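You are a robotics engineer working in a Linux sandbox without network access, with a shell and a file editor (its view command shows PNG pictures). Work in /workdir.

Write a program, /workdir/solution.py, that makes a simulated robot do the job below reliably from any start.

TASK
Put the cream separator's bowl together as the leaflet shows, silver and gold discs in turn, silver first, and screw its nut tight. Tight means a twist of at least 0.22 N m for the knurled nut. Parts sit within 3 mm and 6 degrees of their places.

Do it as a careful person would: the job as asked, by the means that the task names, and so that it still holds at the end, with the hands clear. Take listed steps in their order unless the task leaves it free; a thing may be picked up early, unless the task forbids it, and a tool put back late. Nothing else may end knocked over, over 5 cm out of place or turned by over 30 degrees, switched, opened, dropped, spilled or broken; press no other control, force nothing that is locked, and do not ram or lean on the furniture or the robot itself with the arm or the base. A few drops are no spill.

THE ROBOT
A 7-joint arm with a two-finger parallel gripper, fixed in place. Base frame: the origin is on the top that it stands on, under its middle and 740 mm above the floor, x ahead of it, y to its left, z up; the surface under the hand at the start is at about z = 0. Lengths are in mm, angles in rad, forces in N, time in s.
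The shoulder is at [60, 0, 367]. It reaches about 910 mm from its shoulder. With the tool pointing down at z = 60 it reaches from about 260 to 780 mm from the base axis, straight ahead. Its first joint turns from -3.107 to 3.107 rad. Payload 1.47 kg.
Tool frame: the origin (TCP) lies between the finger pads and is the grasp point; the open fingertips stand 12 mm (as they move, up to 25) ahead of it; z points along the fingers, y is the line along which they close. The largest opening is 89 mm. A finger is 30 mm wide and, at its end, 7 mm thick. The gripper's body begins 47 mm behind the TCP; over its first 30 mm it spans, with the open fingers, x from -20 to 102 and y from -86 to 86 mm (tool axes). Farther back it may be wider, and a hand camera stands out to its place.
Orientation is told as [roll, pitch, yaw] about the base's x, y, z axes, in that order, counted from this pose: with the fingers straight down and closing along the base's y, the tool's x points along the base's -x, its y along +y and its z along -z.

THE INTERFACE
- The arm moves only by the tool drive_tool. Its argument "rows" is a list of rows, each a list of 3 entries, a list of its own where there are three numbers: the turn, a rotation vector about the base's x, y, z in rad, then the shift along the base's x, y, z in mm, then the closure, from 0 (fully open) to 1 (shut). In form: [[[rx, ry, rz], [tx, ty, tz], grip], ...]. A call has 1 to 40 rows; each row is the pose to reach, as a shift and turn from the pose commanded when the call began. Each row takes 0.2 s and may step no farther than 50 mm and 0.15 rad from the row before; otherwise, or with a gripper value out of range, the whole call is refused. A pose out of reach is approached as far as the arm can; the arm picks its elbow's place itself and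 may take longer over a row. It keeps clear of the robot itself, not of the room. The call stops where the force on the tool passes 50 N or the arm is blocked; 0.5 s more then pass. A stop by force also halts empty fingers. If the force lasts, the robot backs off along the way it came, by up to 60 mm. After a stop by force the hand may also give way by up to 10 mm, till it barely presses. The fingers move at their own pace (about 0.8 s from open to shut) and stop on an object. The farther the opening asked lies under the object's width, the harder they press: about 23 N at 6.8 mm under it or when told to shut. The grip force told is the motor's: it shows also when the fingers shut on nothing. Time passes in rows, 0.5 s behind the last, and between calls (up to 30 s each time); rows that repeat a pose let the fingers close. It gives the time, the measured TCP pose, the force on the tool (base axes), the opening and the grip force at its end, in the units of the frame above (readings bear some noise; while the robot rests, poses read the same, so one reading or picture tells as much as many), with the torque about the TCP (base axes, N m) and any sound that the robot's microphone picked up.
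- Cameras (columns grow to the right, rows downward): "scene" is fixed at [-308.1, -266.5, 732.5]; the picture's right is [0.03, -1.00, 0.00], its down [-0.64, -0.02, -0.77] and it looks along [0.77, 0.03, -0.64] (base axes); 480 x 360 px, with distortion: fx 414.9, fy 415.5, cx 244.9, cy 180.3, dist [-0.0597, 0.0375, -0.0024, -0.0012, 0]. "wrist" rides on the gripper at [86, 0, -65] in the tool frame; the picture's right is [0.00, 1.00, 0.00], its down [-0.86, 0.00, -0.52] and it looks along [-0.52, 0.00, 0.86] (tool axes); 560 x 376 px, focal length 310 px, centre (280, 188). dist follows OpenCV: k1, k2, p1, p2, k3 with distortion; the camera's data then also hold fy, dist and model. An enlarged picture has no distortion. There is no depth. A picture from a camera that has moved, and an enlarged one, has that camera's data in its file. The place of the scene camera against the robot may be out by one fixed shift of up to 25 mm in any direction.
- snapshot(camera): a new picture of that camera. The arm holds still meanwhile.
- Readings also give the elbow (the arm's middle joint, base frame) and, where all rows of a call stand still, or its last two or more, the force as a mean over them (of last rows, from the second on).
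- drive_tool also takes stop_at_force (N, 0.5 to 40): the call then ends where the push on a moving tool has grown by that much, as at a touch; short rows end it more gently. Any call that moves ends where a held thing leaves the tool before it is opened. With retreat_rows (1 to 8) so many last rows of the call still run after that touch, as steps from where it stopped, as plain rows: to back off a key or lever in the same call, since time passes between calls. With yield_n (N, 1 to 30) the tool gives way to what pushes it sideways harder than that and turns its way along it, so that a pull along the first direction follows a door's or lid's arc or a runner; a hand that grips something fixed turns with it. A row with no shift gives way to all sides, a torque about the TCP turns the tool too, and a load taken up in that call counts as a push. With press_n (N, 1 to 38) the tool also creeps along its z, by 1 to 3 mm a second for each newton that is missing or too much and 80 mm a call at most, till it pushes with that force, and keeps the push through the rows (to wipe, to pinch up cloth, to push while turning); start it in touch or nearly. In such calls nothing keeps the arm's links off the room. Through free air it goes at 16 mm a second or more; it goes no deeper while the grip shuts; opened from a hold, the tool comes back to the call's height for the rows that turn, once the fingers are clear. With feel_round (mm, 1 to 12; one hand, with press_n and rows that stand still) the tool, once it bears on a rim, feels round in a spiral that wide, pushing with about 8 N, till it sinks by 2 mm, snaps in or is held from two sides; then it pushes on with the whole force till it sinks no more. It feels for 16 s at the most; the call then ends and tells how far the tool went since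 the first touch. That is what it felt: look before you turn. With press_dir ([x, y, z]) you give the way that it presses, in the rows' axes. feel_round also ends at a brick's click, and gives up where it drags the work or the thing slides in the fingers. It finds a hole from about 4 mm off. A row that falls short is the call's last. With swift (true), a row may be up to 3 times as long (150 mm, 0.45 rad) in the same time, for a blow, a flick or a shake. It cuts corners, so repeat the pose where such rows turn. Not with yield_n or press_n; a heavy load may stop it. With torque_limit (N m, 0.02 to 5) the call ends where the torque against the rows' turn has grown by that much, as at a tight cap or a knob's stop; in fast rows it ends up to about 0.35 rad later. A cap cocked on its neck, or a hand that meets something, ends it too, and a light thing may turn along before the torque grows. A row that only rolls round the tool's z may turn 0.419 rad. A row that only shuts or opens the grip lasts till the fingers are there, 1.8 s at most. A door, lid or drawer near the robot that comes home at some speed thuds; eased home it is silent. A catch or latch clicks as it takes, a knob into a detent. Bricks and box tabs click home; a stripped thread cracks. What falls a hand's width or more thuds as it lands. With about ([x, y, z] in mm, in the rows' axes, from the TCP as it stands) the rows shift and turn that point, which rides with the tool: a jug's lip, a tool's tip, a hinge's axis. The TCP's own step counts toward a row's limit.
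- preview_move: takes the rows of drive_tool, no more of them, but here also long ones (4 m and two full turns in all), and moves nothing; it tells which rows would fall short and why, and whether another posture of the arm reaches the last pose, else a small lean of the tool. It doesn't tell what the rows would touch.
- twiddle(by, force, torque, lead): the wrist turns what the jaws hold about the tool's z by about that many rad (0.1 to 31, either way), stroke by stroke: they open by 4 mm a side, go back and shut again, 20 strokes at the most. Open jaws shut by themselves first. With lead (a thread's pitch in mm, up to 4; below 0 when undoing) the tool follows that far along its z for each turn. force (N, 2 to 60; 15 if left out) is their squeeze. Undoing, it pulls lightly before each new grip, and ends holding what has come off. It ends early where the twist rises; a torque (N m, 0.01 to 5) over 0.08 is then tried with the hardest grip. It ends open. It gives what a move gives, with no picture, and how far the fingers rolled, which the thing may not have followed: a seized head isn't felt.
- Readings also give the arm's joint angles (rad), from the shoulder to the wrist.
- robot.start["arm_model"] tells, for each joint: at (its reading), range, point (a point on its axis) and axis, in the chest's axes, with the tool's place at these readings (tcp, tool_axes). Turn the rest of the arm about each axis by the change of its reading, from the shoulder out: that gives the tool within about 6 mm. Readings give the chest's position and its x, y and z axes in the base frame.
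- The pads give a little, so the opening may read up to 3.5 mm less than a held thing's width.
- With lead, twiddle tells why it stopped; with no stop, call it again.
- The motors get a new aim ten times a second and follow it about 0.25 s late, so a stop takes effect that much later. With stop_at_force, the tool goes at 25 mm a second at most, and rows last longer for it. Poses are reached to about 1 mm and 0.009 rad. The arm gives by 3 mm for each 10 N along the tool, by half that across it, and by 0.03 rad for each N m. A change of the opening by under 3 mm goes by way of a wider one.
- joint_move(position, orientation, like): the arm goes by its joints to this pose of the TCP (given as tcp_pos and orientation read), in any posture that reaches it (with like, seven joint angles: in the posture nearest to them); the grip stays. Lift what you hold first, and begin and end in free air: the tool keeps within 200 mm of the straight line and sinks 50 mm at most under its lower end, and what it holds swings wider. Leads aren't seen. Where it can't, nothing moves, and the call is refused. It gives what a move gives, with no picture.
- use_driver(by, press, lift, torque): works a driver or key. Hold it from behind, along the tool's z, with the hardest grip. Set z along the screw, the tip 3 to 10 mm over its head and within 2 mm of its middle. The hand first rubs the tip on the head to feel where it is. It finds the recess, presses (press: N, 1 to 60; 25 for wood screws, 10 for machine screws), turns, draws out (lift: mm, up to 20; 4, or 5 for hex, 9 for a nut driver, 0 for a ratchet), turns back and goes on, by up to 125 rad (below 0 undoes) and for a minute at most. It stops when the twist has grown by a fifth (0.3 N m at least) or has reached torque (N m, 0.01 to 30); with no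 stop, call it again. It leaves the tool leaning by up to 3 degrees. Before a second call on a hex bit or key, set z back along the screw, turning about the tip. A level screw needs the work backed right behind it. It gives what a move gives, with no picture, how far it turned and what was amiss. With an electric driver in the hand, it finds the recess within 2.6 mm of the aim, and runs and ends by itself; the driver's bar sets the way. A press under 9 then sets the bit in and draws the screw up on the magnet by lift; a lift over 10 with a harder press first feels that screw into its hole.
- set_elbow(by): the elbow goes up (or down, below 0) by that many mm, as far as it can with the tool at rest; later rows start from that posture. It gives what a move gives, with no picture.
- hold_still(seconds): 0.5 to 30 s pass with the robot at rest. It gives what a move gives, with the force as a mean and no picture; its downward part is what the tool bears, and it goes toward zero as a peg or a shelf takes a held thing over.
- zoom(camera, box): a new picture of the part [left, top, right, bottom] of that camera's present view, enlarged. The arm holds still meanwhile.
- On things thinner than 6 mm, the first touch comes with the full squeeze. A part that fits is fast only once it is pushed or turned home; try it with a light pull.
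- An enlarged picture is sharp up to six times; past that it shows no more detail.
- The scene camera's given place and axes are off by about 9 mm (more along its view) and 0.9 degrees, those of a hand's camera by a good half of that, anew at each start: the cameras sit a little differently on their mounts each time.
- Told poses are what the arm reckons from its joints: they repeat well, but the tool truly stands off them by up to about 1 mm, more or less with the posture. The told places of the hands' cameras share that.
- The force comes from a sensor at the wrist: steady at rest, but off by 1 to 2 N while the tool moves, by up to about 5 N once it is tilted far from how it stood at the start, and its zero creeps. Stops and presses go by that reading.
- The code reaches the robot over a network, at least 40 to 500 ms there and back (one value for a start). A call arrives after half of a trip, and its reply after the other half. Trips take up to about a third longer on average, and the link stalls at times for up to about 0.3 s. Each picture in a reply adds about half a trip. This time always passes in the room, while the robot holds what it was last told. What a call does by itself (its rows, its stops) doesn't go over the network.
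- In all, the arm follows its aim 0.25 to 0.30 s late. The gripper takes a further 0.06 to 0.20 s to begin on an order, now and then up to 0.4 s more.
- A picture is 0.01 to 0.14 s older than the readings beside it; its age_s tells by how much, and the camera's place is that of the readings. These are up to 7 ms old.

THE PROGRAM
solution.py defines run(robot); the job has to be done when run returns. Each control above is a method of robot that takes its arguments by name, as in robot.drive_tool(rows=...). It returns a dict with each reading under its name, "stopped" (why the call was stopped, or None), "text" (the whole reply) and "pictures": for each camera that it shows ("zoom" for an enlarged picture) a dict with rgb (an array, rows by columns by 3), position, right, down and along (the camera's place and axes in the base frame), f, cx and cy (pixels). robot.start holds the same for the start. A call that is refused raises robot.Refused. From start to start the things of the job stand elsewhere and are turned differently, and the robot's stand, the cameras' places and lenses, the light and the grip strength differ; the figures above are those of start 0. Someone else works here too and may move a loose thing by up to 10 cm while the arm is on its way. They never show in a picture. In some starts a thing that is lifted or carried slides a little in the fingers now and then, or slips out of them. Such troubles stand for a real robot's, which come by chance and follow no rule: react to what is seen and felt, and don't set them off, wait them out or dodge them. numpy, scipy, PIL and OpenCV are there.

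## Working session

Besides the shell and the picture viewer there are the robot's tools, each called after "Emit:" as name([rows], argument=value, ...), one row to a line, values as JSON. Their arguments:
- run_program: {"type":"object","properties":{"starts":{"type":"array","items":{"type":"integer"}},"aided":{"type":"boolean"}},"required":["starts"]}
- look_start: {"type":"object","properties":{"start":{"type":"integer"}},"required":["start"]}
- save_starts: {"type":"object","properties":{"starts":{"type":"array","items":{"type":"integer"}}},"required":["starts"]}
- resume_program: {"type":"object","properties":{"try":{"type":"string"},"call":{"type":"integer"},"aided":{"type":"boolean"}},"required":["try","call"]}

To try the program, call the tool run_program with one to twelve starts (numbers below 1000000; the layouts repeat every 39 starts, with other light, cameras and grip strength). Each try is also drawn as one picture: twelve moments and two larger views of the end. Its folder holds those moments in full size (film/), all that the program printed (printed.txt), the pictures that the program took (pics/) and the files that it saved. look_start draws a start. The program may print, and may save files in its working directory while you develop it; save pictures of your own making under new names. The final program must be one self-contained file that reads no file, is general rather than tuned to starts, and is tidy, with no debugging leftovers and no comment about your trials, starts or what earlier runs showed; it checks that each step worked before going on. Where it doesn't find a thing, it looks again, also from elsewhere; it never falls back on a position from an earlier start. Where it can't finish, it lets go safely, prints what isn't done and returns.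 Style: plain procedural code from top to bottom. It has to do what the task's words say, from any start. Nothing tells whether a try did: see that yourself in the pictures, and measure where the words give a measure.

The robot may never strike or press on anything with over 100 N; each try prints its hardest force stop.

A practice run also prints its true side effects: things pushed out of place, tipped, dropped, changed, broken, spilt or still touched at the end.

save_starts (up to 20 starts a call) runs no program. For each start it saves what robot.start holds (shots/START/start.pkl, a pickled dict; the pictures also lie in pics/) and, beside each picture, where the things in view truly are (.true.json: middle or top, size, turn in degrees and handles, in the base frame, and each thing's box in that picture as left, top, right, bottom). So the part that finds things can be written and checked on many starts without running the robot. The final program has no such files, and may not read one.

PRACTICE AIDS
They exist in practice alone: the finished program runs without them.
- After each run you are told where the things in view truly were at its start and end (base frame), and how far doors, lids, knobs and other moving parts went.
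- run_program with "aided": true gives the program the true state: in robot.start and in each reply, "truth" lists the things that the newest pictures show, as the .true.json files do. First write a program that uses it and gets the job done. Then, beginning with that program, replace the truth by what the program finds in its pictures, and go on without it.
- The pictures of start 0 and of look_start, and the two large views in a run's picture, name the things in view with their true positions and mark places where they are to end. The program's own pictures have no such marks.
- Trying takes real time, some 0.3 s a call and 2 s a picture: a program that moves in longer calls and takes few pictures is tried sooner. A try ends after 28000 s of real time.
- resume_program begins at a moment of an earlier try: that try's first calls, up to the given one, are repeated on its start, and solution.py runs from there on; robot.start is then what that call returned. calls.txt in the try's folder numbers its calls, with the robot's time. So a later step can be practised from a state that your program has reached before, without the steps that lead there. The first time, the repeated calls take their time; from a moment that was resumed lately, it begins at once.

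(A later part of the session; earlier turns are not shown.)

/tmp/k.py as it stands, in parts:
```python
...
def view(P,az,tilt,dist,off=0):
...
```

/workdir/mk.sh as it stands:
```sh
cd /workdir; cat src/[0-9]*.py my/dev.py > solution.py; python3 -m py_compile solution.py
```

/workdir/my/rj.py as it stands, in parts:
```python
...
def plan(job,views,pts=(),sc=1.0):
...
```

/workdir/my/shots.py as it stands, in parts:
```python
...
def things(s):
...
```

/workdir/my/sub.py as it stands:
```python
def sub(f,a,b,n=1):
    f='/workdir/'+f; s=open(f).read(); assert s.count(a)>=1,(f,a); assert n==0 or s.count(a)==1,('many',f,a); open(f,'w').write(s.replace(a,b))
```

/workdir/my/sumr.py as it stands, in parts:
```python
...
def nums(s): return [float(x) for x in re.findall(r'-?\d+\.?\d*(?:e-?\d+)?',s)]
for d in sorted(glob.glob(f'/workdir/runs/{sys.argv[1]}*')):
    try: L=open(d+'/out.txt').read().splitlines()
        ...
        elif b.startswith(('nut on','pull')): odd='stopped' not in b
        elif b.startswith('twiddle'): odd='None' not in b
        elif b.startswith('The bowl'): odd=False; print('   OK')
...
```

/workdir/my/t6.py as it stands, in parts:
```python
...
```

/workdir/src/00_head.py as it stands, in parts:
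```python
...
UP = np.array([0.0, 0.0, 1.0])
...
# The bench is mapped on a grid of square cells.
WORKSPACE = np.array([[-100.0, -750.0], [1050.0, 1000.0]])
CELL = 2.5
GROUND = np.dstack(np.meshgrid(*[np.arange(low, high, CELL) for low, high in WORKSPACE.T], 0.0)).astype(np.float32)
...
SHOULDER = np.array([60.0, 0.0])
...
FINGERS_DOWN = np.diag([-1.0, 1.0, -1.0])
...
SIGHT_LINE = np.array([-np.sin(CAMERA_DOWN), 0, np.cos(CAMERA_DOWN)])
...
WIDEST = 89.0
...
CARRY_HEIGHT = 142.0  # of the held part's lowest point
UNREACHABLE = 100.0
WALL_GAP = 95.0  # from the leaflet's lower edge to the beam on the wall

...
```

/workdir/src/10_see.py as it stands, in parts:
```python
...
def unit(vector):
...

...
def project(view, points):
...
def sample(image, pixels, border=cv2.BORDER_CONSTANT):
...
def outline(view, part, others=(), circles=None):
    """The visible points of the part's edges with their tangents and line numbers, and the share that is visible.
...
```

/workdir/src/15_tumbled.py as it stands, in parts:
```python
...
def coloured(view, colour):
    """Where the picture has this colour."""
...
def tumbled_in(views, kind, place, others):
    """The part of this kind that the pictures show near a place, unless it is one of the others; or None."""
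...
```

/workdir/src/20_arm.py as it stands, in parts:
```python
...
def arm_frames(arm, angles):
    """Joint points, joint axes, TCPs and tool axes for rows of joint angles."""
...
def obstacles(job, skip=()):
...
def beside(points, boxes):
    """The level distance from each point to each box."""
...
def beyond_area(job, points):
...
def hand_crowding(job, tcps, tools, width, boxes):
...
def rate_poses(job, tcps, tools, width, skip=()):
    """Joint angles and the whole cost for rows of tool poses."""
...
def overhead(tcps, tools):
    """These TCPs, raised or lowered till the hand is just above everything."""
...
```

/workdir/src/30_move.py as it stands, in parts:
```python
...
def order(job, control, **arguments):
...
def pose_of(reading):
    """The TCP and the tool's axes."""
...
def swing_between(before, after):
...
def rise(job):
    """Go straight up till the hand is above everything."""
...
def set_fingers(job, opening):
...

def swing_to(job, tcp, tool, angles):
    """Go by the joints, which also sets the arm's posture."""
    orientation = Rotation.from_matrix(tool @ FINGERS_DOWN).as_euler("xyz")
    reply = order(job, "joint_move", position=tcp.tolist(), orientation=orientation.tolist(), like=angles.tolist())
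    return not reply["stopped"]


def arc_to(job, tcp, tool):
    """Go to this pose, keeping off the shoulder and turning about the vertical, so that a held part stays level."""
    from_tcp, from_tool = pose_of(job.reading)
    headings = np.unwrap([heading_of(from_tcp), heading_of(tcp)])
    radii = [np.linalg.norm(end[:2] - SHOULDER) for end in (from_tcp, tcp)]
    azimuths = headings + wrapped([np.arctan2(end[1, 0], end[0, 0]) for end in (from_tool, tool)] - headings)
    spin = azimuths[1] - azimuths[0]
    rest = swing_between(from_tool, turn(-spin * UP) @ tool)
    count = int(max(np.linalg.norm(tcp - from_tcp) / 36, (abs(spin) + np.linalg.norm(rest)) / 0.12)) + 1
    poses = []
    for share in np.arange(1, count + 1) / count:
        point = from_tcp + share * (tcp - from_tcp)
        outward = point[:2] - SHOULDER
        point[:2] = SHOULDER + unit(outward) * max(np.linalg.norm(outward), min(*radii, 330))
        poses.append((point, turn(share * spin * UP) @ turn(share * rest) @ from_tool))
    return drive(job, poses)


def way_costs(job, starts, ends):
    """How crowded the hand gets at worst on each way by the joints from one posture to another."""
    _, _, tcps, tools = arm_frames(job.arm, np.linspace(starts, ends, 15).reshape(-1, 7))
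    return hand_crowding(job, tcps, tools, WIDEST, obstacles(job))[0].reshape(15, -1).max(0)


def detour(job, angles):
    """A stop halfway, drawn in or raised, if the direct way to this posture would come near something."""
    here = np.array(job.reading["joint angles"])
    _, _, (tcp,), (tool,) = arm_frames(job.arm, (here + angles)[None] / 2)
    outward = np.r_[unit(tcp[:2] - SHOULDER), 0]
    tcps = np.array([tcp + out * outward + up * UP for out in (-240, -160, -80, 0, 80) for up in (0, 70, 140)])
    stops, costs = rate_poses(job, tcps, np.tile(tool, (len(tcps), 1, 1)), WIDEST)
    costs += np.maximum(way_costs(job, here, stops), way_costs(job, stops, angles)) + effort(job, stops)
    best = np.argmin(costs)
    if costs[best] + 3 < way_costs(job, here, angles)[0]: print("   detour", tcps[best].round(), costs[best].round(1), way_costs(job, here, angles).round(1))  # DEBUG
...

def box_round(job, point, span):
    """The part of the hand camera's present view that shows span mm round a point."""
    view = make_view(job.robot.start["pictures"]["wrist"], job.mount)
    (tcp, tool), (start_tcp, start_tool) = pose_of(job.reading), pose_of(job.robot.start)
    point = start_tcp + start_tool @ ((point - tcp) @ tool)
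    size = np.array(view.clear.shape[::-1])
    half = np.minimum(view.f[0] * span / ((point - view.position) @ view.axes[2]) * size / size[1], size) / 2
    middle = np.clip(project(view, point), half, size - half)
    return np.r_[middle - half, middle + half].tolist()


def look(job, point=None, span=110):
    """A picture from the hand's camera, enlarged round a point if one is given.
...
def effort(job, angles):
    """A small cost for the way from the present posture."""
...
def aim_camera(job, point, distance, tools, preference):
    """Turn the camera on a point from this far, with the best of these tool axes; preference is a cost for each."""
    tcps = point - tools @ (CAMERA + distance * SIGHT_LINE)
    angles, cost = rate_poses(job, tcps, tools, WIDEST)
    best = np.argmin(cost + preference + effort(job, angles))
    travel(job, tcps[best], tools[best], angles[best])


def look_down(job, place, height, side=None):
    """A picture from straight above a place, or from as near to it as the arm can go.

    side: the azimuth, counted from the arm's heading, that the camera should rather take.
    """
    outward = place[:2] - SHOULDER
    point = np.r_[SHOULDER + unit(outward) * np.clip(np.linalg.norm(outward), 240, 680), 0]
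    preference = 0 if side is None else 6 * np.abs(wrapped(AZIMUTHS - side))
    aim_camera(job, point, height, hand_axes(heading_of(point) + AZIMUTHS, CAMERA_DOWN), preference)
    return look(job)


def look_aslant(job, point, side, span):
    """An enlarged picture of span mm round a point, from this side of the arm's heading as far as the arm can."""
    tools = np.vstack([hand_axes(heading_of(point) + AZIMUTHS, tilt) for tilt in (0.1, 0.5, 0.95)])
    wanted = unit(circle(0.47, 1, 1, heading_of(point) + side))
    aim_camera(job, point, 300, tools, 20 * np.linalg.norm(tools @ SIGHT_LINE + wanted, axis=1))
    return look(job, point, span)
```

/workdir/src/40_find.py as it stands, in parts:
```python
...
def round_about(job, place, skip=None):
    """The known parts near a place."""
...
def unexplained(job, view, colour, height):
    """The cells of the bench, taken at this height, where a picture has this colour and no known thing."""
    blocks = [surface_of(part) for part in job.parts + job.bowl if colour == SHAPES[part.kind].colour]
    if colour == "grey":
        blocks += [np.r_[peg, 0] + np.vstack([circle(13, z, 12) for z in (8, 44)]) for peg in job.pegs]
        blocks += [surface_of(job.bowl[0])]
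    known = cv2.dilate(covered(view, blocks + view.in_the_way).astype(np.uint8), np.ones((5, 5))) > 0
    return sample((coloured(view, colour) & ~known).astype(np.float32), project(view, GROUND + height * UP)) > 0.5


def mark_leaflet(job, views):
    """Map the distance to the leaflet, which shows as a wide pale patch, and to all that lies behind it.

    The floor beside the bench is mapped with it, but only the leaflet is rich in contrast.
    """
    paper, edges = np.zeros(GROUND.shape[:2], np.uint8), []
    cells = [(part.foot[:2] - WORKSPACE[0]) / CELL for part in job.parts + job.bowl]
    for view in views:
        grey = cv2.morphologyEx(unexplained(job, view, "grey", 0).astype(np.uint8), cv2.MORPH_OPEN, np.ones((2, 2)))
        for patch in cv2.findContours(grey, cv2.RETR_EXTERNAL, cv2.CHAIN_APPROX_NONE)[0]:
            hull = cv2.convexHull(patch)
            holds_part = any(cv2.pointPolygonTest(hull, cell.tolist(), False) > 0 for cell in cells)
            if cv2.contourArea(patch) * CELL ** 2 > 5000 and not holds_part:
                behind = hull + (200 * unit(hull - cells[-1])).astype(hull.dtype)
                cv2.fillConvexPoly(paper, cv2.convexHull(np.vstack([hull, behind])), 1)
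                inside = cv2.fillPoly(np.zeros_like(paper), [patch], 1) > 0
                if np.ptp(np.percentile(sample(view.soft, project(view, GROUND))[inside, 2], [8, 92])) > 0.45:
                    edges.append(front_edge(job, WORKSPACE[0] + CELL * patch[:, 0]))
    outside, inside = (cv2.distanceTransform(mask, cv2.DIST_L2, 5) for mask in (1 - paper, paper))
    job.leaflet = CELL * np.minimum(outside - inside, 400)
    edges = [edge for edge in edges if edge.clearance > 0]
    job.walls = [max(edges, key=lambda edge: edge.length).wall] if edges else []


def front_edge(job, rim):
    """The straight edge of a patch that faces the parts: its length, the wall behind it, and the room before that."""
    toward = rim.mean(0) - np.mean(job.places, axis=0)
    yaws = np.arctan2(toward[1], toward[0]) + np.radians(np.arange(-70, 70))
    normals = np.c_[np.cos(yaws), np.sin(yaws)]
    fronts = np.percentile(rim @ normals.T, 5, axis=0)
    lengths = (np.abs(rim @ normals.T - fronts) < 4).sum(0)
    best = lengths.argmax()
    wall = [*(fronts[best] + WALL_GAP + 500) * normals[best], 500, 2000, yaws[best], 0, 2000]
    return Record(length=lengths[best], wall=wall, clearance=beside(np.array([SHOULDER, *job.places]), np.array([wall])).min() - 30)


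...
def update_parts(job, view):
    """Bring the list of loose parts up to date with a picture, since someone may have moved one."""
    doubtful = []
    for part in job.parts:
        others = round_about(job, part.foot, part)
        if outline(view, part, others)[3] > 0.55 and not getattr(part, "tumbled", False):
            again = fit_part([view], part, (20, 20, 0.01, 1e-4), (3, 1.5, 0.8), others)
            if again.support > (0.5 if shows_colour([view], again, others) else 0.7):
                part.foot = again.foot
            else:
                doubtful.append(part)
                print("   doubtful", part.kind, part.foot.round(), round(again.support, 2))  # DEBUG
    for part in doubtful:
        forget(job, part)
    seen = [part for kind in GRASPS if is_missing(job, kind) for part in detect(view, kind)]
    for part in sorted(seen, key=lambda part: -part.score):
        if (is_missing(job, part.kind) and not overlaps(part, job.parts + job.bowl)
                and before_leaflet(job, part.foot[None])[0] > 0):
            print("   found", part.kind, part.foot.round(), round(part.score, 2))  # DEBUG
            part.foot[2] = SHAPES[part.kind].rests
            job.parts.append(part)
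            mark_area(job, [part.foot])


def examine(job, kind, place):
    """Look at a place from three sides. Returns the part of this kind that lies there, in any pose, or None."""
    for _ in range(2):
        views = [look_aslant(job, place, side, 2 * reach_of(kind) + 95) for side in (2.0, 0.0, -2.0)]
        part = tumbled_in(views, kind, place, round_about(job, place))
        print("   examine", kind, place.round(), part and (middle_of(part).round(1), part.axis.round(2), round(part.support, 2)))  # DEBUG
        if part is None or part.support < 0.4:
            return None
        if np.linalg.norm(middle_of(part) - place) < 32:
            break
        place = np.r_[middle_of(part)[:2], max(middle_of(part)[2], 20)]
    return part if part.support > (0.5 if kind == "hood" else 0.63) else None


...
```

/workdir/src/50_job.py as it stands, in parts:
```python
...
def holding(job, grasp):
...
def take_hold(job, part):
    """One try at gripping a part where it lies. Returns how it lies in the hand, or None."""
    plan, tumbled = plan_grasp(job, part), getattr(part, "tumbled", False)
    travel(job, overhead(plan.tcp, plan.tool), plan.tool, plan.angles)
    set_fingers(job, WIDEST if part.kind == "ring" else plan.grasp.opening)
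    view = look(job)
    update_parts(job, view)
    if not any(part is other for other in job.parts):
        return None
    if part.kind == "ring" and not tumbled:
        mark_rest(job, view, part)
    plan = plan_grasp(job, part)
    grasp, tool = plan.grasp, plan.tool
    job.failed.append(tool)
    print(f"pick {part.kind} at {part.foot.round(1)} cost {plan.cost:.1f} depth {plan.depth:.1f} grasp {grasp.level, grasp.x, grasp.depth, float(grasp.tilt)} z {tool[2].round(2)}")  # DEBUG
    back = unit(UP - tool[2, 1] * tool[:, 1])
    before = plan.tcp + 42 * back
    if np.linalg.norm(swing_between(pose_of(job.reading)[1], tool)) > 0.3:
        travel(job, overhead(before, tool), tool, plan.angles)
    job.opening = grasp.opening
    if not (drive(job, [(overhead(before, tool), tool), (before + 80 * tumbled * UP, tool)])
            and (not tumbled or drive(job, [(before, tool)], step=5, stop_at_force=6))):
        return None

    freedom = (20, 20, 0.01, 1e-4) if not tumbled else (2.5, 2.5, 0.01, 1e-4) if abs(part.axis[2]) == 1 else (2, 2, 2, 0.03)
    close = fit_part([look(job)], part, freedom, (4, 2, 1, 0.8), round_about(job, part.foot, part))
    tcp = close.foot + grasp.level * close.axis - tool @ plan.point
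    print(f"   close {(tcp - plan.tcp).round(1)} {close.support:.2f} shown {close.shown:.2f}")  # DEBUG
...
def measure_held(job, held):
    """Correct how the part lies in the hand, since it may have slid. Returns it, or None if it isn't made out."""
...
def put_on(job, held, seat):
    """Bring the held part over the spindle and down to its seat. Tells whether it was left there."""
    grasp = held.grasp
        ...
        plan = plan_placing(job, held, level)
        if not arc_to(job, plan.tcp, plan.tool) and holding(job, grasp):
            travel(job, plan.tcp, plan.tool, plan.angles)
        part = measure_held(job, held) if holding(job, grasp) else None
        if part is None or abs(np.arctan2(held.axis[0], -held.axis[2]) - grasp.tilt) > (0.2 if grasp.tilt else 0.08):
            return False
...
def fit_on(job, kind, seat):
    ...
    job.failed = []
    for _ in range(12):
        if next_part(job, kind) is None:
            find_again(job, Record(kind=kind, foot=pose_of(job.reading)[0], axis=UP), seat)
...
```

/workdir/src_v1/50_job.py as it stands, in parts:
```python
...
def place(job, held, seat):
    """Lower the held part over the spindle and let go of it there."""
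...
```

```bash
cd /workdir/my && python3 - <<'E'
from sub import sub
H,M,F,J='src/00_head.py','src/30_move.py','src/40_find.py','src/50_job.py'
sub(H,'[[-100.0, -750.0]','[[-400.0, -750.0]')
sub(H,'UNREACHABLE = 100.0\n','UNREACHABLE = 100.0  # the cost of a pose out of reach\nTOO_CROWDED = 60.0  # the cost above which the hand does not go\n')
s=open('/workdir/'+M).read()
a=s.index('def swing_to'); b=s.index('def arc_to'); c=s.index('def way_costs'); d=s.index('def box_round')
s=s[:a]+s[b:c]+'''def swing_to(job, tcp, tool, angles):
    """Go by the joints, which also sets the arm's posture; or on an arc, if the arm finds no such way."""
    orientation = Rotation.from_matrix(tool @ FINGERS_DOWN).as_euler("xyz")
    try:
        reply = order(job, "joint_move", position=tcp.tolist(), orientation=orientation.tolist(), like=angles.tolist())
    except job.robot.Refused:
        return arc_to(job, tcp, tool)
    return not reply["stopped"]


def way_costs(job, starts, ends):
    """How crowded the hand gets at worst on each way by the joints from one posture to another."""
    _, _, tcps, tools = arm_frames(job.arm, np.linspace(starts, ends, 15).reshape(-1, 7))
    return hand_crowding(job, tcps, tools, WIDEST, obstacles(job))[0].reshape(15, -1).max(0)


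def way_to(job, here, angles):
    """The stops on the way to a posture, and the way's cost. One stop, drawn in or raised, leads round things."""
    _, _, (tcp,), (tool,) = arm_frames(job.arm, (here + angles)[None] / 2)
    outward = np.r_[unit(tcp[:2] - SHOULDER), 0]
    tcps = np.array([tcp + out * outward + up * UP for out in (-240, -160, -80, 0, 80) for up in (0, 70, 140)])
    stops, costs = rate_poses(job, tcps, np.tile(tool, (len(tcps), 1, 1)), WIDEST)
    costs += np.maximum(way_costs(job, here, stops), way_costs(job, stops, angles)) + effort(job, stops) + 3
    best, direct = np.argmin(costs), way_costs(job, here, angles)[0]
    if min(direct, costs[best]) > 12 or costs[best] < direct: print("   way", direct.round(1), costs[best].round(1), way_costs(job, here, here).round(1))  # DEBUG
    return ([(tcps[best], tool, stops[best])], costs[best]) if costs[best] < direct else ([], direct)


def travel(job, tcp, tool, angles):
    """Take the hand to a pose above everything, unless the way is too crowded. Tells whether it got there.

    If it meets something on the way, it goes back.
    """
    rise(job)
    start, here = pose_of(job.reading), np.array(job.reading["joint angles"])
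    stops, cost = way_to(job, here, angles)
    if cost > way_costs(job, here, here)[0] + TOO_CROWDED:
        return False
    arrived = all(swing_to(job, *stop) for stop in stops + [(tcp, tool, angles)])
    if "force" in (job.reading["stopped"] or ""):
        swing_to(job, *start, here)
    return arrived


'''+s[d:]
open('/workdir/'+M,'w').write(s)
sub(M,'''    """Turn the camera on a point from this far, with the best of these tool axes; preference is a cost for each."""
''','''    """Turn the camera on a point from this far, with the best of these tool axes; preference is a cost for each.

    Tells whether it could.
    """
''')
sub(M,'''    travel(job, tcps[best], tools[best], angles[best])
''','''    if cost[best] > 20: print("   aim", point.round(), cost[best].round(1))  # DEBUG
    return cost[best] < TOO_CROWDED and travel(job, tcps[best], tools[best], angles[best])
''')
sub(M,'''    outward = place[:2] - SHOULDER
    point = np.r_[SHOULDER + unit(outward)''','''    too_far = max(beyond_area(job, place) - 90, 0)
    outward = place[:2] - too_far * unit(place[:2] - np.mean(job.places, axis=0) + 1e-6) - SHOULDER
    point = np.r_[SHOULDER + unit(outward)''')
sub(M,'''    """An enlarged picture of span mm round a point, from this side of the arm's heading as far as the arm can."""
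''','''    """An enlarged picture of span mm round a point, from about this side of the arm's heading; or None."""
''')
sub(M,'''    aim_camera(job, point, 300, tools, 20 * np.linalg.norm(tools @ SIGHT_LINE + wanted, axis=1))
    return look(job, point, span)
''','''    aimed = aim_camera(job, point, 300, tools, 20 * np.linalg.norm(tools @ SIGHT_LINE + wanted, axis=1))
    return look(job, point, span) if aimed else None
''')
sub(F,'''        part = tumbled_in(views, kind, place, round_about(job, place))
''','''        views = [view for view in views if view is not None]
        part = tumbled_in(views, kind, place, round_about(job, place)) if views else None
''')
sub(F,'''    return sample((coloured(view, colour) & ~known).astype(np.float32), project(view, GROUND + height * UP)) > 0.5
''','''    lit = view.rgb.max(-1) > (0.2 if colour == "blue" else 0.42) * np.percentile(view.rgb[..., 0], 80)
    new = coloured(view, colour) & lit & ~known
    return sample(new.astype(np.float32), project(view, GROUND + height * UP)) > 0.5
''')
sub(F,'''        if outline(view, part, others)[3] > 0.55 and not getattr(part, "tumbled", False):
''','''        in_plain_view = unit(view.position - part.foot)[2] > 0.65 and outline(view, part, others)[3] > 0.55
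        if in_plain_view and not getattr(part, "tumbled", False):
''')
sub(J,'''    travel(job, overhead(plan.tcp, plan.tool), plan.tool, plan.angles)
    set_fingers(''','''    if not travel(job, overhead(plan.tcp, plan.tool), plan.tool, plan.angles):
        job.failed.append(plan.tool)
        return None
    set_fingers(''')
sub(J,'''    if np.linalg.norm(swing_between(pose_of(job.reading)[1], tool)) > 0.3:
        travel(job, overhead(before, tool), tool, plan.angles)
''','''    if (np.linalg.norm(swing_between(pose_of(job.reading)[1], tool)) > 0.3
            and not travel(job, overhead(before, tool), tool, plan.angles)):
        return None
''')
sub(J,'''        if not arc_to(job, plan.tcp, plan.tool) and holding(job, grasp):
            travel(job, plan.tcp, plan.tool, plan.angles)
        part = measure_held(job, held) if holding(job, grasp) else None
''','''        arrived = arc_to(job, plan.tcp, plan.tool) or (holding(job, grasp) and travel(job, plan.tcp, plan.tool, plan.angles))
        part = measure_held(job, held) if arrived and holding(job, grasp) else None
''')
sub(J,'for _ in range(12):\n        if next_part','for _ in range(16):\n        if next_part')
sub('my/sumr.py',"        elif b.startswith('twiddle')","        elif b.startswith('way'): odd=min(n[:2])>12\n        elif b.startswith('twiddle')")
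E
python3 t6.py 014_start10 014_start24 014_start36 014_start8 015_start11 015_start12 015_start17 013_start1 013_start9 018_start19 018_start21; cd ..; sh mk.sh
```

```text
014_start10 shoulder (284, 413) ring (0, 58) min 58 maxalong 256 tcp0 (-148, 532) bare [(-188, 481), (-36, 475)]
014_start24 shoulder (342, 361) ring (0, 79) min 40 maxalong 274 tcp0 (-65, 297) bare [(41, 483), (-112, 517)]
014_start36 shoulder (348, 454) ring (0, 61) min 20 maxalong 178 tcp0 (-110, 457) bare [(49, 472), (297, 256)]
014_start8 shoulder (-556, 464) ring (0, 67) min 54 maxalong 185 tcp0 (-419, 159) bare [(-6, 468), (148, 456)]
015_start11 shoulder (385, 439) ring (0, 61) min 61 maxalong 228 tcp0 (-40, 466) bare [(31, 477), (-114, 519)]
015_start12 shoulder (389, 320) ring (0, 69) min 69 maxalong 170 tcp0 (29, 199) bare [(12, 488), (-135, 521)]
015_start17 shoulder (-501, 456) ring (0, 64) min 64 maxalong 280 tcp0 (-169, 93) bare [(7, 469), (207, 473)]
013_start1 shoulder (380, 450) ring (0, 68) min 25 maxalong 198 tcp0 (-9, 418) bare [(25, 484), (-122, 512)]
013_start9 shoulder (-428, 459) ring (0, 58) min 58 maxalong 263 tcp0 (-278, 161) bare [(52, 476), (-99, 481)]
018_start19 shoulder (450, 112) ring (0, 69) min 33 maxalong 241 tcp0 (122, 379) bare [(129, 470), (278, 447)]
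018_start21 shoulder (345, 165) ring (0, 85) min 48 maxalong 150 tcp0 (27, -36) bare [(-31, 463), (176, 443)]
```

```bash
cd /workdir/my && python3 - <<'E'
from sub import sub
sub('src/40_find.py','''    return Record(length=lengths[best], wall=wall, clearance=beside(np.array([SHOULDER, *job.places]), np.array([wall])).min() - 30)
''','''    before = np.array([SHOULDER] + [part.foot[:2] for part in job.parts + job.bowl])
    return Record(length=lengths[best], wall=wall, room=beside(before, np.array([wall])).min())
''')
sub('src/40_find.py','if edge.clearance > 0]','if edge.room > 10]')
E
cd ..; sh mk.sh
```

```text
(no output)
```

Emit:
run_program(starts=[18,19,20,21,22,23,25,26])

```text
start 18: the program ran to its end; ended at 682 s after 343 calls; force stops 0; side effects: none; picture: runs/019_start18/film.png
truly, at the start (base frame, mm): silver disc middle [190.0, 695.0, 32.0], turned -75.0 degrees; gold disc middle [96.0, 716.0, 32.0], turned -75.0 degrees; silver disc middle [120.0, 629.0, 32.0], turned -75.0 degrees; gold disc middle [260.0, 761.0, 32.0], turned -75.0 degrees; silver disc middle [308.0, 588.0, 32.0], turned -75.0 degrees; gold disc middle [166.0, 782.0, 32.0], turned -75.0 degrees; silver disc middle [144.0, 543.0, 32.0], turned -75.0 degrees; gold disc middle [214.0, 609.0, 32.0], turned -75.0 degrees; silver disc middle [238.0, 522.0, 32.0], turned -75.0 degrees; gold disc middle [284.0, 675.0, 32.0], turned -75.0 degrees; sealing ring middle [445.0, 380.0, 14.0], turned -90.0 degrees; distributor middle [279.0, 208.0, 31.0], turned 131.0 degrees; necked disc middle [430.0, 85.0, 17.0], turned 162.0 degrees; bowl hood middle [324.0, 316.0, 41.0], turned -116.0 degrees; knurled nut middle [436.0, 475.0, 7.0], turned 18.0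 degrees; ring rest middle [445.0, 380.0, 6.0], turned -90.0 degrees
truly, at the end (base frame, mm): sealing ring middle [220.0, 340.0, 35.0], turned -39.0 degrees; bowl hood middle [219.0, 340.0, 77.0], turned -92.0 degrees; knurled nut middle [220.0, 340.0, 125.0], turned 115.0 degrees; ring rest middle [445.0, 380.0, 6.0], turned -90.0 degrees; drying board middle [202.0, 652.0, 22.0], turned -75.0 degrees
[341] The bowl is together and its nut is tight.

start 19: the program ran to its end; ended at 665 s after 325 calls; force stops 0; side effects: none; picture: runs/019_start19/film.png
truly, at the start (base frame, mm): silver disc middle [405.0, 616.0, 32.0], turned -149.0 degrees; gold disc middle [401.0, 712.0, 32.0], turned -149.0 degrees; silver disc middle [323.0, 666.0, 32.0], turned -149.0 degrees; gold disc middle [487.0, 566.0, 32.0], turned -149.0 degrees; silver disc middle [332.0, 474.0, 32.0], turned -149.0 degrees; gold disc middle [483.0, 662.0, 32.0], turned -149.0 degrees; silver disc middle [246.0, 620.0, 32.0], turned -149.0 degrees; gold disc middle [328.0, 570.0, 32.0], turned -149.0 degrees; silver disc middle [250.0, 524.0, 32.0], turned -149.0 degrees; gold disc middle [410.0, 520.0, 32.0], turned -149.0 degrees; sealing ring middle [411.0, 287.0, 14.0], turned -139.0 degrees; distributor middle [276.0, 102.0, 31.0], turned -59.0 degrees; necked disc middle [110.0, 280.0, 17.0], turned -70.0 degrees; bowl hood middle [280.0, 323.0, 41.0], turned -140.0 degrees; knurled nut middle [178.0, 179.0, 7.0], turned 39.0 degrees
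truly, at the end (base frame, mm): sealing ring middle [184.0, 368.0, 35.0], turned -60.0 degrees; bowl hood middle [183.0, 368.0, 77.0], turned -103.0 degrees; knurled nut middle [184.0, 368.0, 125.0], turned 101.0 degrees; ring rest middle [412.0, 287.0, 6.0], turned -139.0 degrees; drying board middle [367.0, 593.0, 22.0], turned -149.0 degrees; separator leaflet middle [574.0, 212.0, 133.0], turned -135.0 degrees
[323] The bowl is together and its nut is tight.

start 20: the program ran to its end; ended at 3386 s after 745 calls; force stops 0; side effects: none; picture: runs/019_start20/film.png
truly, at the start (base frame, mm): silver disc middle [365.0, -66.0, 32.0], turned -49.0 degrees; gold disc middle [272.0, -87.0, 32.0], turned -49.0 degrees; silver disc middle [330.0, -155.0, 32.0], turned -49.0 degrees; gold disc middle [400.0, 24.0, 32.0], turned -49.0 degrees; silver disc middle [518.0, -112.0, 32.0], turned -49.0 degrees; gold disc middle [306.0, 2.0, 32.0], turned -49.0 degrees; silver disc middle [389.0, -223.0, 32.0], turned -49.0 degrees; gold disc middle [424.0, -134.0, 32.0], turned -49.0 degrees; silver disc middle [483.0, -202.0, 32.0], turned -49.0 degrees; gold disc middle [459.0, -44.0, 32.0], turned -49.0 degrees; sealing ring middle [682.0, -124.0, 14.0], turned -45.0 degrees; distributor middle [826.0, -213.0, 31.0], turned -38.0 degrees; necked disc middle [759.0, -324.0, 17.0], turned 83.0 degrees; bowl hood middle [596.0, -221.0, 41.0], turned -49.0 degrees; knurled nut middle [583.0, -435.0, 7.0], turned -38.0 degrees; drying board middle [395.0, -100.0, 22.0], turned -49.0 degrees
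truly, at the end (base frame, mm): sealing ring middle [552.0, -311.0, 35.0], turned -75.0 degrees; bowl hood middle [552.0, -311.0, 78.0], turned -47.0 degrees; knurled nut middle [552.0, -311.0, 129.0], turned 121.0 degrees; drying board middle [395.0, -100.0, 22.0], turned -49.0 degrees; ring rest middle [682.0, -124.0, 6.0], turned -45.0 degrees
[744] Stopped: the nut could not be put on. Not put on: nut.

start 21: the program ran to its end; ended at 661 s after 299 calls; force stops 0; side effects: none; picture: runs/019_start21/film.png
truly, at the start (base frame, mm): silver disc middle [722.0, 120.0, 32.0], turned -166.0 degrees; gold disc middle [744.0, 213.0, 32.0], turned -166.0 degrees; silver disc middle [657.0, 191.0, 32.0], turned -166.0 degrees; gold disc middle [786.0, 49.0, 32.0], turned -166.0 degrees; silver disc middle [612.0, 4.0, 32.0], turned -166.0 degrees; gold disc middle [809.0, 142.0, 32.0], turned -166.0 degrees; silver disc middle [570.0, 169.0, 32.0], turned -166.0 degrees; gold disc middle [634.0, 97.0, 32.0], turned -166.0 degrees; silver disc middle [547.0, 75.0, 32.0], turned -166.0 degrees; gold disc middle [699.0, 26.0, 32.0], turned -166.0 degrees; sealing ring middle [405.0, -76.0, 14.0], turned -177.0 degrees; distributor middle [255.0, -70.0, 31.0], turned 27.0 degrees; necked disc middle [293.0, 82.0, 17.0], turned -65.0 degrees; bowl hood middle [428.0, 41.0, 41.0], turned -6.0 degrees; knurled nut middle [599.0, -110.0, 7.0], turned 58.0 degrees; separator leaflet middle [523.0, -259.0, 133.0], turned -180.0 degrees
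truly, at the end (base frame, mm): sealing ring middle [390.0, 131.0, 35.0], turned -105.0 degrees; bowl hood middle [390.0, 131.0, 77.0], turned 19.0 degrees; knurled nut middle [390.0, 130.0, 125.0], turned 89.0 degrees; ring rest middle [406.0, -77.0, 6.0], turned -177.0 degrees; drying board middle [678.0, 109.0, 22.0], turned -166.0 degrees; separator leaflet middle [523.0, -259.0, 133.0], turned -180.0 degrees
[297] The bowl is together and its nut is tight.

start 22: the program ran to its end; ended at 592 s after 301 calls; force stops 0; side effects: none; picture: runs/019_start22/film.png
truly, at the start (base frame, mm): silver disc middle [220.0, 676.0, 32.0], turned -74.0 degrees; gold disc middle [126.0, 696.0, 32.0], turned -74.0 degrees; silver disc middle [151.0, 609.0, 32.0], turned -74.0 degrees; gold disc middle [290.0, 742.0, 32.0], turned -74.0 degrees; silver disc middle [339.0, 569.0, 32.0], turned -74.0 degrees; gold disc middle [196.0, 762.0, 32.0], turned -74.0 degrees; silver disc middle [176.0, 523.0, 32.0], turned -74.0 degrees; gold disc middle [245.0, 589.0, 32.0], turned -74.0 degrees; silver disc middle [270.0, 503.0, 32.0], turned -74.0 degrees; gold disc middle [314.0, 656.0, 32.0], turned -74.0 degrees; sealing ring middle [446.0, 363.0, 14.0], turned -87.0 degrees; distributor middle [389.0, 192.0, 31.0], turned -4.0 degrees; necked disc middle [268.0, 193.0, 17.0], turned -160.0 degrees; bowl hood middle [335.0, 355.0, 41.0], turned -100.0 degrees; knurled nut middle [458.0, 560.0, 7.0], turned -51.0 degrees; ring rest middle [446.0, 363.0, 6.0], turned -87.0 degrees
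truly, at the end (base frame, mm): sealing ring middle [220.0, 340.0, 35.0], turned -33.0 degrees; bowl hood middle [219.0, 340.0, 77.0], turned -77.0 degrees; knurled nut middle [220.0, 340.0, 125.0], turned -31.0 degrees; ring rest middle [445.0, 363.0, 6.0], turned -87.0 degrees; drying board middle [233.0, 633.0, 22.0], turned -74.0 degrees; separator leaflet middle [607.0, 453.0, 133.0], turned -90.0 degrees
[299] The bowl is together and its nut is tight.

start 23: the program ran to its end; ended at 647 s after 311 calls; force stops 0; side effects: none; picture: runs/019_start23/film.png
truly, at the start (base frame, mm): silver disc middle [347.0, 1.0, 32.0], turned -43.0 degrees; gold disc middle [257.0, -30.0, 32.0], turned -43.0 degrees; silver disc middle [322.0, -92.0, 32.0], turned -43.0 degrees; gold disc middle [372.0, 94.0, 32.0], turned -43.0 degrees; silver disc middle [504.0, -29.0, 32.0], turned -43.0 degrees; gold disc middle [282.0, 62.0, 32.0], turned -43.0 degrees; silver disc middle [388.0, -153.0, 32.0], turned -43.0 degrees; gold disc middle [413.0, -60.0, 32.0], turned -43.0 degrees; silver disc middle [479.0, -122.0, 32.0], turned -43.0 degrees; gold disc middle [438.0, 33.0, 32.0], turned -43.0 degrees; sealing ring middle [630.0, -169.0, 14.0], turned -53.0 degrees; distributor middle [818.0, -320.0, 31.0], turned 106.0 degrees; necked disc middle [686.0, -385.0, 17.0], turned 64.0 degrees; bowl hood middle [264.0, -305.0, 41.0], turned -75.0 degrees; knurled nut middle [501.0, 91.0, 7.0], turned 33.0 degrees
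truly, at the end (base frame, mm): sealing ring middle [517.0, -276.0, 35.0], turned -79.0 degrees; bowl hood middle [516.0, -275.0, 77.0], turned -20.0 degrees; knurled nut middle [516.0, -276.0, 125.0], turned 143.0 degrees; ring rest middle [629.0, -169.0, 6.0], turned -53.0 degrees; drying board middle [380.0, -30.0, 22.0], turned -43.0 degrees; separator leaflet middle [696.0, 85.0, 133.0], turned -45.0 degrees
[309] The bowl is together and its nut is tight.

start 25: the program ran to its end; ended at 737 s after 353 calls; force stops 0; side effects: none; picture: runs/019_start25/film.png
truly, at the start (base frame, mm): silver disc middle [323.0, -61.0, 32.0], turned -31.0 degrees; gold disc middle [241.0, -110.0, 32.0], turned -31.0 degrees; silver disc middle [317.0, -157.0, 32.0], turned -31.0 degrees; gold disc middle [329.0, 35.0, 32.0], turned -31.0 degrees; silver disc middle [483.0, -59.0, 32.0], turned -31.0 degrees; gold disc middle [246.0, -14.0, 32.0], turned -31.0 degrees; silver disc middle [394.0, -204.0, 32.0], turned -31.0 degrees; gold disc middle [400.0, -108.0, 32.0], turned -31.0 degrees; silver disc middle [477.0, -155.0, 32.0], turned -31.0 degrees; gold disc middle [406.0, -12.0, 32.0], turned -31.0 degrees; sealing ring middle [664.0, -159.0, 14.0], turned -48.0 degrees; distributor middle [684.0, -313.0, 31.0], turned -149.0 degrees; necked disc middle [832.0, -243.0, 17.0], turned -108.0 degrees; bowl hood middle [743.0, -394.0, 41.0], turned -87.0 degrees; knurled nut middle [575.0, -2.0, 7.0], turned 133.0 degrees; drying board middle [362.0, -85.0, 22.0], turned -31.0 degrees
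truly, at the end (base frame, mm): sealing ring middle [552.0, -311.0, 35.0], turned -73.0 degrees; bowl hood middle [551.0, -312.0, 77.0], turned -38.0 degrees; knurled nut middle [552.0, -311.0, 125.0], turned 83.0 degrees; ring rest middle [664.0, -159.0, 6.0], turned -48.0 degrees; drying board middle [362.0, -85.0, 22.0], turned -31.0 degrees; separator leaflet middle [721.0, 62.0, 133.0], turned -46.0 degrees
[351] The bowl is together and its nut is tight.

start 26: the program ran to its end; ended at 660 s after 328 calls; force stops 0; side effects: none; picture: runs/019_start26/film.png
truly, at the start (base frame, mm): silver disc middle [390.0, -47.0, 32.0], turned -53.0 degrees; gold disc middle [295.0, -63.0, 32.0], turned -53.0 degrees; silver disc middle [350.0, -134.0, 32.0], turned -53.0 degrees; gold disc middle [430.0, 41.0, 32.0], turned -53.0 degrees; silver disc middle [539.0, -102.0, 32.0], turned -53.0 degrees; gold disc middle [335.0, 25.0, 32.0], turned -53.0 degrees; silver disc middle [404.0, -206.0, 32.0], turned -53.0 degrees; gold disc middle [444.0, -118.0, 32.0], turned -53.0 degrees; silver disc middle [499.0, -190.0, 32.0], turned -53.0 degrees; gold disc middle [485.0, -31.0, 32.0], turned -53.0 degrees; sealing ring middle [718.0, -88.0, 14.0], turned -45.0 degrees; distributor middle [848.0, -222.0, 31.0], turned 120.0 degrees; necked disc middle [730.0, -398.0, 17.0], turned 54.0 degrees; bowl hood middle [657.0, -208.0, 41.0], turned -133.0 degrees; knurled nut middle [548.0, 77.0, 7.0], turned 46.0 degrees; drying board middle [417.0, -83.0, 22.0], turned -53.0 degrees
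truly, at the end (base frame, mm): sealing ring middle [587.0, -276.0, 35.0], turned -71.0 degrees; bowl hood middle [587.0, -275.0, 77.0], turned -141.0 degrees; knurled nut middle [587.0, -276.0, 125.0], turned -11.0 degrees; drying board middle [417.0, -83.0, 22.0], turned -53.0 degrees; ring rest middle [716.0, -89.0, 6.0], turned -45.0 degrees; separator leaflet middle [756.0, 91.0, 133.0], turned -45.0 degrees
[326] The bowl is together and its nut is tight.
```

```bash
cd /workdir/my; python3 sumr.py 019
```

```text
== 019_start18 [10] mount [ 1.4  6.1 -8.2  4.8 -0.6 -0.8] base [218.9 341.6  -0. ] 15 20.4
   [184] pick gold disc at [259.2 762.5  24.2] cost 3.3 depth 0.0
   [193]    spindle [-0.1 -0.6  0. ] 0.42
   [222] pick gold disc at [165.  783.1  24.2] cost 3.3 depth 0.0
   [231]    spindle [ 0.  -1.1  0. ] 0.44
   [278] pick nut at [435.9 477.4   0. ] cost 0.2 depth 0.0 grasp
   [285] LEFT nut [205. 300. 141.] 0.0 stopped in row 10: the held thing left the tool; the commanded pose is now the measured one
   [294]    examine nut [205. 300.  24.] None
   [302]    examine nut [295. 370.  20.] (array([296.7, 370.2,   5.4]), array([-0.01,  0.01,  1.  ]), 0.89)
   [305] pick nut at [297.9 369.5   0. ] cost 7.2 depth 0.0 grasp
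   [310] LEFT nut [297. 369.  25.] 0.0 stopped in row 7: the held thing left the tool; the commanded pose is now the measured one
   [319]    examine nut [297. 369.  24.] (array([296.4, 370.4,   5.3]), array([-0.  , -0.02, -1.  ]), 0.89)
   [338]    twiddle 7.226 [219.7, 340.5, 143.1] the twist at the wrist rose to the torque asked for
   OK
== 019_start19 [10] mount [-3.6  5.  -3.8 -3.  -2.5 -6.4] base [184.  366.3  -0. ] 15 21.0
   [13] pick ring at [411.1 285.8  12. ] cost 13.1 depth 0.0 gras
   [16]    close [0.9 2.2 0. ] 0.73 shown 0.72
   [33] pick distributor at [276.1 102.   -0. ] cost 3.5 depth 0.
   [41]    held moved [-2.1  0.5  6.9] tilt [-0.067 -0.029 -0.047] 0.65
   [262] pick hood at [279.8 323.5  -0. ] cost 1.6 depth 0.0 gras
   [275]    examine hood [280. 324.  47.] (array([323.2, 278.6,  52.9]), array([-0.17, -0.41,  0.9 ]), 0.3)
   [283]    examine hood [323. 273.  47.] (array([316.9, 265.9,  43.2]), array([-0.01,  0.01,  1.  ]), 0.71)
   [304] pick nut at [177.5 178.    0. ] cost 29.8 depth 0.0 grasp (9, 0, 5.5, 0.0) z [ 0.  0. -1.]
   [320]    twiddle 7.61 [183.9, 367.4, 146.0] the twist at the wrist rose to the torque asked for
   OK
== 019_start20 [12] mount [-3.9  6.8  4.9 -2.  -4.8 -3.4] base [ 549.7 -309.5   -0. ] 15 30.0
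   [53] pick silver disc at [ 481.1 -200.8   24.2] cost 4.0 depth
   [68]    seat [-0.2  2.9  9. ] tilt [ 0.009 -0.039] 0.74
   [68] LEFT silver disc [ 547. -251.  141.] 72.0 None
   [78]    examine silver disc [ 547. -251.   24.] (array([ 543.8, -289.5,   32.3]), array([-0.29,  0.94, -0.17]), 0.65)
   [84]    examine silver disc [ 544. -290.   32.] (array([ 533.7, -319. ,   47.8]), array([-0.79, -0.52,  0.33]), 0.62)
   [92]    examine silver disc [548.  82.  23.] (array([539.2, 121.2,  33.8]), array([ 0.6 ,  0.72, -0.34]), 0.61)
   [99]    examine silver disc [539. 121.  34.] (array([580.7,  78.7,  27.5]), array([ 0.46,  0.89, -0.07]), 0.62)
   [105]    examine silver disc [ 575. -171.   23.] (array([ 567.2, -163.3,   37.7]), array([ 0.63, -0.71,  0.32]), 0.44)
   [112]    examine silver disc [ 773. -138.   23.] (array([ 789.6, -107.2,   30.8]), array([-0.29, -0.07,  0.96]), 0.45)
   [119]    examine silver disc [ 790. -107.   31.] (array([ 790.1, -106.1,   23.8]), array([-0.5 , -0.32,  0.8 ]), 0.43)
   [128]    examine silver disc [ 511. -236.   23.] None
   [135]    examine silver disc [ 607. -272.   23.] (array([ 570. , -297.3,   30.5]), array([0.86, 0.5 , 0.05]), 0.61)
   [141]    examine silver disc [ 570. -297.   30.] (array([ 543. , -294. ,   45.2]), array([-0.33,  0.67,  0.67]), 0.45)
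   [147]    examine silver disc [ 473. -314.   23.] (array([ 520.6, -298.2,   51.8]), array([-0.98,  0.17,  0.12]), 0.55)
   [153]    examine silver disc [ 521. -298.   52.] (array([ 550.3, -309. ,   51.7]), array([0.01, 0.  , 1.  ]), 0.9)
   [327] pick necked disc at [ 756.7 -322.2   -0. ] cost 0.8 dept
   [329]    close [ 0.6 -0.2 -0. ] 0.58 shown 1.00
   [341]    examine necked disc [ 757. -322.   27.] (array([ 795.2, -282.1,   14.1]), array([ 0.01, -0.  ,  1.  ]), 0.87)
   [343] REFUSED joint_move it found no way there; nothing moved
   [350]    examine necked disc [ 795. -282.   20.] (array([ 794.8, -283.3,   17.7]), array([ 0., -0.,  1.]), 0.86)
   [354] pick necked disc at [ 795.3 -282.5   -0. ] cost 0.8 dept
   [356]    close [ 0.3 -0.3 -0. ] 0.50 shown 1.00
   [366]    examine necked disc [ 795. -282.   27.] (array([ 795.3, -282.4,   13.7]), array([ 0.02, -0.01,  1.  ]), 0.84)
   [390] pick hood at [ 593.2 -219.4   -0. ] cost 1.4 depth 0.0 g
   [405]    seat [ 1.   1.7 -3.2] tilt [-0.003 -0.019] 0.94
   [424]    twiddle 7.173 [550.1, -310.8, 150.9] the twist at the wrist rose to the torque asked for
   [424] LEFT nut [ 550. -311.  123.] 49.2 the twist at the wrist rose to the torque asked for
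   [433]    examine nut [ 550. -310.  140.] (array([ 550.1, -309.6,  123.8]), array([0.01, 0.  , 1.  ]), 0.93)
   [443]    twiddle 0.017 [551.0, -310.4, 144.1] the twist at the wrist rose to the torque asked for
   [444]    undo -4.014 [549.4, -309.9, 145.0] None 48.7
   [444] LEFT nut [ 549. -310.  117.] 48.7 None
   [453]    examine nut [ 550. -310.  140.] (array([ 550.4, -309.9,  125.5]), array([-0.01,  0.  , -1.  ]), 0.96)
   [463]    twiddle 4.154 [550.7, -310.3, 145.7] the twist at the wrist rose to the torque asked for
   [464]    undo -8.151 [550.5, -309.7, 148.5] None 49.9
   [464] LEFT nut [ 550. -311.  121.] 49.9 None
   [473]    examine nut [ 550. -310.  140.] (array([ 550.5, -309.9,  126.4]), array([-0.01, -0.01, -1.  ]), 0.95)
   [483]    twiddle 8.639 [550.7, -309.5, 145.5] the twist at the wrist rose to the torque asked for
   [484]    undo -12.636 [551.0, -309.9, 148.7] None 48.7
   [484] LEFT nut [ 551. -310.  121.] 48.7 None
   [493]    examine nut [ 550. -310.  140.] (array([ 550.7, -309.8,  127.2]), array([-0.  ,  0.02, -1.  ]), 0.97)
   [503]    twiddle 10.821 [549.9, -310.3, 146.8] the twist at the wrist rose to the torque asked for
   [504]    undo -14.818 [550.4, -310.2, 150.6] None 50.9
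   [504] LEFT nut [ 550. -310.  123.] 50.9 None
   [513]    examine nut [ 550. -310.  140.] (array([ 550.6, -309.8,  128. ]), array([ 0.  ,  0.01, -1.  ]), 0.96)
   [524]    twiddle 1.169 [550.0, -310.2, 147.5] the twist at the wrist rose to the torque asked for
   [525]    undo -15.551 [551.2, -310.1, 152.3] None 50.9
   [525] LEFT nut [ 551. -310.  125.] 50.9 None
   [534]    examine nut [ 550. -310.  140.] (array([ 550.5, -309.9,  128.4]), array([-0.01, -0.  , -1.  ]), 0.97)
   [545]    twiddle 3.316 [551.1, -310.0, 147.8] the twist at the wrist rose to the torque asked for
   [546]    undo -14.678 [550.6, -310.1, 152.3] None 48.7
   [546] LEFT nut [ 551. -310.  125.] 48.7 None
   [555]    examine nut [ 550. -310.  140.] (array([ 550.6, -309.9,  128.1]), array([ 0.,  0., -1.]), 0.97)
   [566]    twiddle 2.862 [550.3, -311.0, 148.2] the twist at the wrist rose to the torque asked for
   [567]    undo -17.296 [550.5, -309.6, 155.0] None 49.9
   [567] LEFT nut [ 550. -310.  127.] 49.9 None
   [576]    examine nut [ 550. -310.  140.] (array([ 550.8, -309.9,  128.8]), array([-0.  ,  0.02, -1.  ]), 0.98)
   [587]    twiddle 7.034 [551.8, -311.8, 149.2] the twist at the wrist rose to the torque asked for
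   [588]    undo -15.9 [550.1, -309.5, 154.6] None 48.7
   [588] LEFT nut [ 550. -309.  127.] 48.7 None
   [597]    examine nut [ 550. -310.  140.] (array([ 550.6, -309.7,  128.3]), array([-0.01, -0.  , -1.  ]), 0.98)
   [608]    twiddle 2.88 [550.0, -310.2, 148.5] the twist at the wrist rose to the torque asked for
   [609]    undo -17.296 [550.3, -310.0, 154.2] None 48.7
   [609] LEFT nut [ 550. -309.  126.] 48.7 None
   [618]    examine nut [ 550. -310.  140.] (array([ 550.5, -309.9,  128.5]), array([-0.02,  0.  , -1.  ]), 0.97)
   [629]    twiddle 3.718 [550.6, -310.3, 146.8] the twist at the wrist rose to the torque asked for
   [630]    undo -16.598 [550.8, -309.4, 151.8] None 48.7
   [630] LEFT nut [ 550. -310.  124.] 48.7 None
   [639]    examine nut [ 550. -310.  140.] (array([ 550.6, -310. ,  128.4]), array([-0.01,  0.01, -1.  ]), 0.97)
   [650]    twiddle 7.33 [549.0, -310.5, 145.9] the twist at the wrist rose to the torque asked for
   [651]    undo -14.853 [550.0, -309.8, 152.4] None 49.9
   [651] LEFT nut [ 551. -309.  126.] 49.9 None
   [660]    examine nut [ 550. -310.  140.] (array([ 550.7, -309.9,  127.6]), array([-0.01,  0.01, -1.  ]), 0.97)
   [671]    twiddle 0.017 [550.7, -310.7, 146.2] the twist at the wrist rose to the torque asked for
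   [672]    undo -14.853 [549.9, -309.5, 150.5] None 48.7
   [672] LEFT nut [ 550. -309.  123.] 48.7 None
   [681]    examine nut [ 550. -310.  140.] (array([ 550.6, -309.9,  128.1]), array([-0.,  0., -1.]), 0.97)
   [692]    twiddle 3.316 [551.6, -309.3, 147.8] the twist at the wrist rose to the torque asked for
   [693]    undo -14.678 [550.8, -309.6, 153.3] None 48.7
   [693] LEFT nut [ 551. -310.  125.] 48.7 None
   [702]    examine nut [ 550. -310.  140.] (array([ 550.7, -310. ,  127.8]), array([ 0.,  0., -1.]), 0.98)
   [713]    twiddle 3.159 [549.7, -309.5, 148.3] the twist at the wrist rose to the torque asked for
   [714]    undo -15.551 [550.5, -309.7, 153.7] None 50.9
   [714] LEFT nut [ 551. -310.  126.] 50.9 None
   [723]    examine nut [ 550. -310.  140.] (array([ 550.6, -309.9,  127.9]), array([-0.  , -0.01, -1.  ]), 0.97)
   [734]    twiddle 2.426 [550.3, -309.1, 146.6] the twist at the wrist rose to the torque asked for
   [735]    undo -16.598 [550.7, -309.5, 152.6] None 48.7
   [735] LEFT nut [ 551. -310.  125.] 48.7 None
   [744]    examine nut [ 550. -310.  140.] (array([ 550.5, -309.9,  128.3]), array([-0.01, -0.  , -1.  ]), 0.96)
   [744] Stopped: the nut could not be put on. Not put on: nut.
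== 019_start21 [10] mount [ 0.3  0.4  3.8 -4.7 -3.5 -6.1] base [390.7 129.6  -0. ] 15 25.4
   [278] pick nut at [ 599.4 -111.3    0. ] cost 0.9 depth 0.0 gr
   [280]    close [ 0.1 -0.3  0. ] 0.57 shown 1.00
   [294]    twiddle 7.261 [390.1, 130.5, 144.4] the twist at the wrist rose to the torque asked for
   OK
== 019_start22 [12] mount [ 1.  -1.4 -4.9 -1.1 -1.3  2.2] base [220.8 339.8  -0. ] 15 22.3
   [53] pick silver disc at [269.5 502.8  24.2] cost 3.9 depth 0.
   [68]    seat [-0.6  0.7  5.2] tilt [-0.015  0.003] 0.76
   [296]    twiddle 7.034 [219.9, 340.6, 144.7] the twist at the wrist rose to the torque asked for
   OK
== 019_start23 [18] mount [ 2.8  1.1  7.1 -5.2  4.4  4.1] base [ 515.7 -276.2   -0. ] 15 41.4
   [286] pick nut at [500.5  91.    0. ] cost 3.1 depth 0.0 grasp
   [299]    pull [515.2, -274.7, 160.2] [-0.1, -0.2, -0.9] 
   [302]    nut on [516.0, -274.5, 152.2] [ 516.  -275.3  125.8] [2.3, 1.4, 5.7] 32.4 
   [306]    twiddle 6.126 [515.7, -275.3, 145.3] the twist at the wrist rose to the torque asked for
   OK
== 019_start25 [12] mount [-1.2 -1.8 -2.2 -6.2 -2.6 -4.9] base [ 554.1 -311.6   -0. ] 15 30.9
   [72] pick gold disc at [ 401.  -108.2   24.2] cost 5.1 depth 0
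   [87]    seat [0.5 2.4 7.1] tilt [-0.002 -0.035] 0.80
   [87] LEFT gold disc [ 571. -257.  143.] 71.5 None
   [97]    examine gold disc [ 571. -257.   24.] (array([ 556.4, -291.3,   44.3]), array([0.18, 0.97, 0.14]), 0.68)
   [103]    examine gold disc [ 556. -291.   44.] (array([ 553.7, -311. ,   54.6]), array([ 0., -0.,  1.]), 0.94)
   [163] pick gold disc at [ 241.5 -110.6   24.2] cost 6.1 depth 
   [177]    reached 88.8 of 68.5 F [-1.0, -2.0, -0.2] w 59.5 stopped in row 4: the force on
   [180]    held moved [ 0.7 -0.1 -0.9] tilt [-0.179  0.019 -0.112] 0.96
   [183] set down at [ 241.  -111.    24.2] cost 6.2 z [ 0.44  0.03 -0.9 ] axis [ 0.   -0.01  1.  ]
   [185]    lowest 25.3 w 59.5 stopped in row 14: the force on the tool changed
   [185] LEFT gold disc [ 242. -112.   26.] 59.5 stopped in row 14: the force on the tool changed by as much as was asked; the commanded pose now lies on the row's line, as 
   [196]    examine gold disc [ 242. -112.   24.] (array([ 242.7, -111.6,   32.1]), array([-0.01, -0.01,  1.  ]), 0.93)
   [348]    twiddle 0.925 [551.5, -312.1, 148.3] the twist at the wrist rose to the torque asked for
   OK
== 019_start26 [12] mount [ 3.  -1.3  1.1  5.3 16.8 -4.1] base [ 586.1 -275.2   -0. ] 15 29.6
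   [15] pick ring at [717.3 -88.4  12. ] cost 7.8 depth 0.0 grasp
   [22] LEFT ring [717. -88.  37.] 0.0 stopped in row 1: the held thing left the tool; the commanded pose is now the measured one
   [31]    examine ring [717. -88.  31.] (array([714.4, -89.3,  15.2]), array([0.01, 0.01, 1.  ]), 0.8)
   [71] pick silver disc at [ 498.  -188.7   24.2] cost 4.0 depth
   [86]    seat [0.3 0.9 5.5] tilt [ 0.014 -0.023] 0.77
   [147] pick silver disc at [ 403.2 -204.5   24.2] cost 4.1 dept
   [161]    reached 90.7 of 65.0 F [0.8, -0.6, 2.1] w 58.0 stopped in row 4: the force on
   [323]    twiddle 8.308 [586.4, -275.3, 147.4] the twist at the wrist rose to the torque asked for
   OK
```

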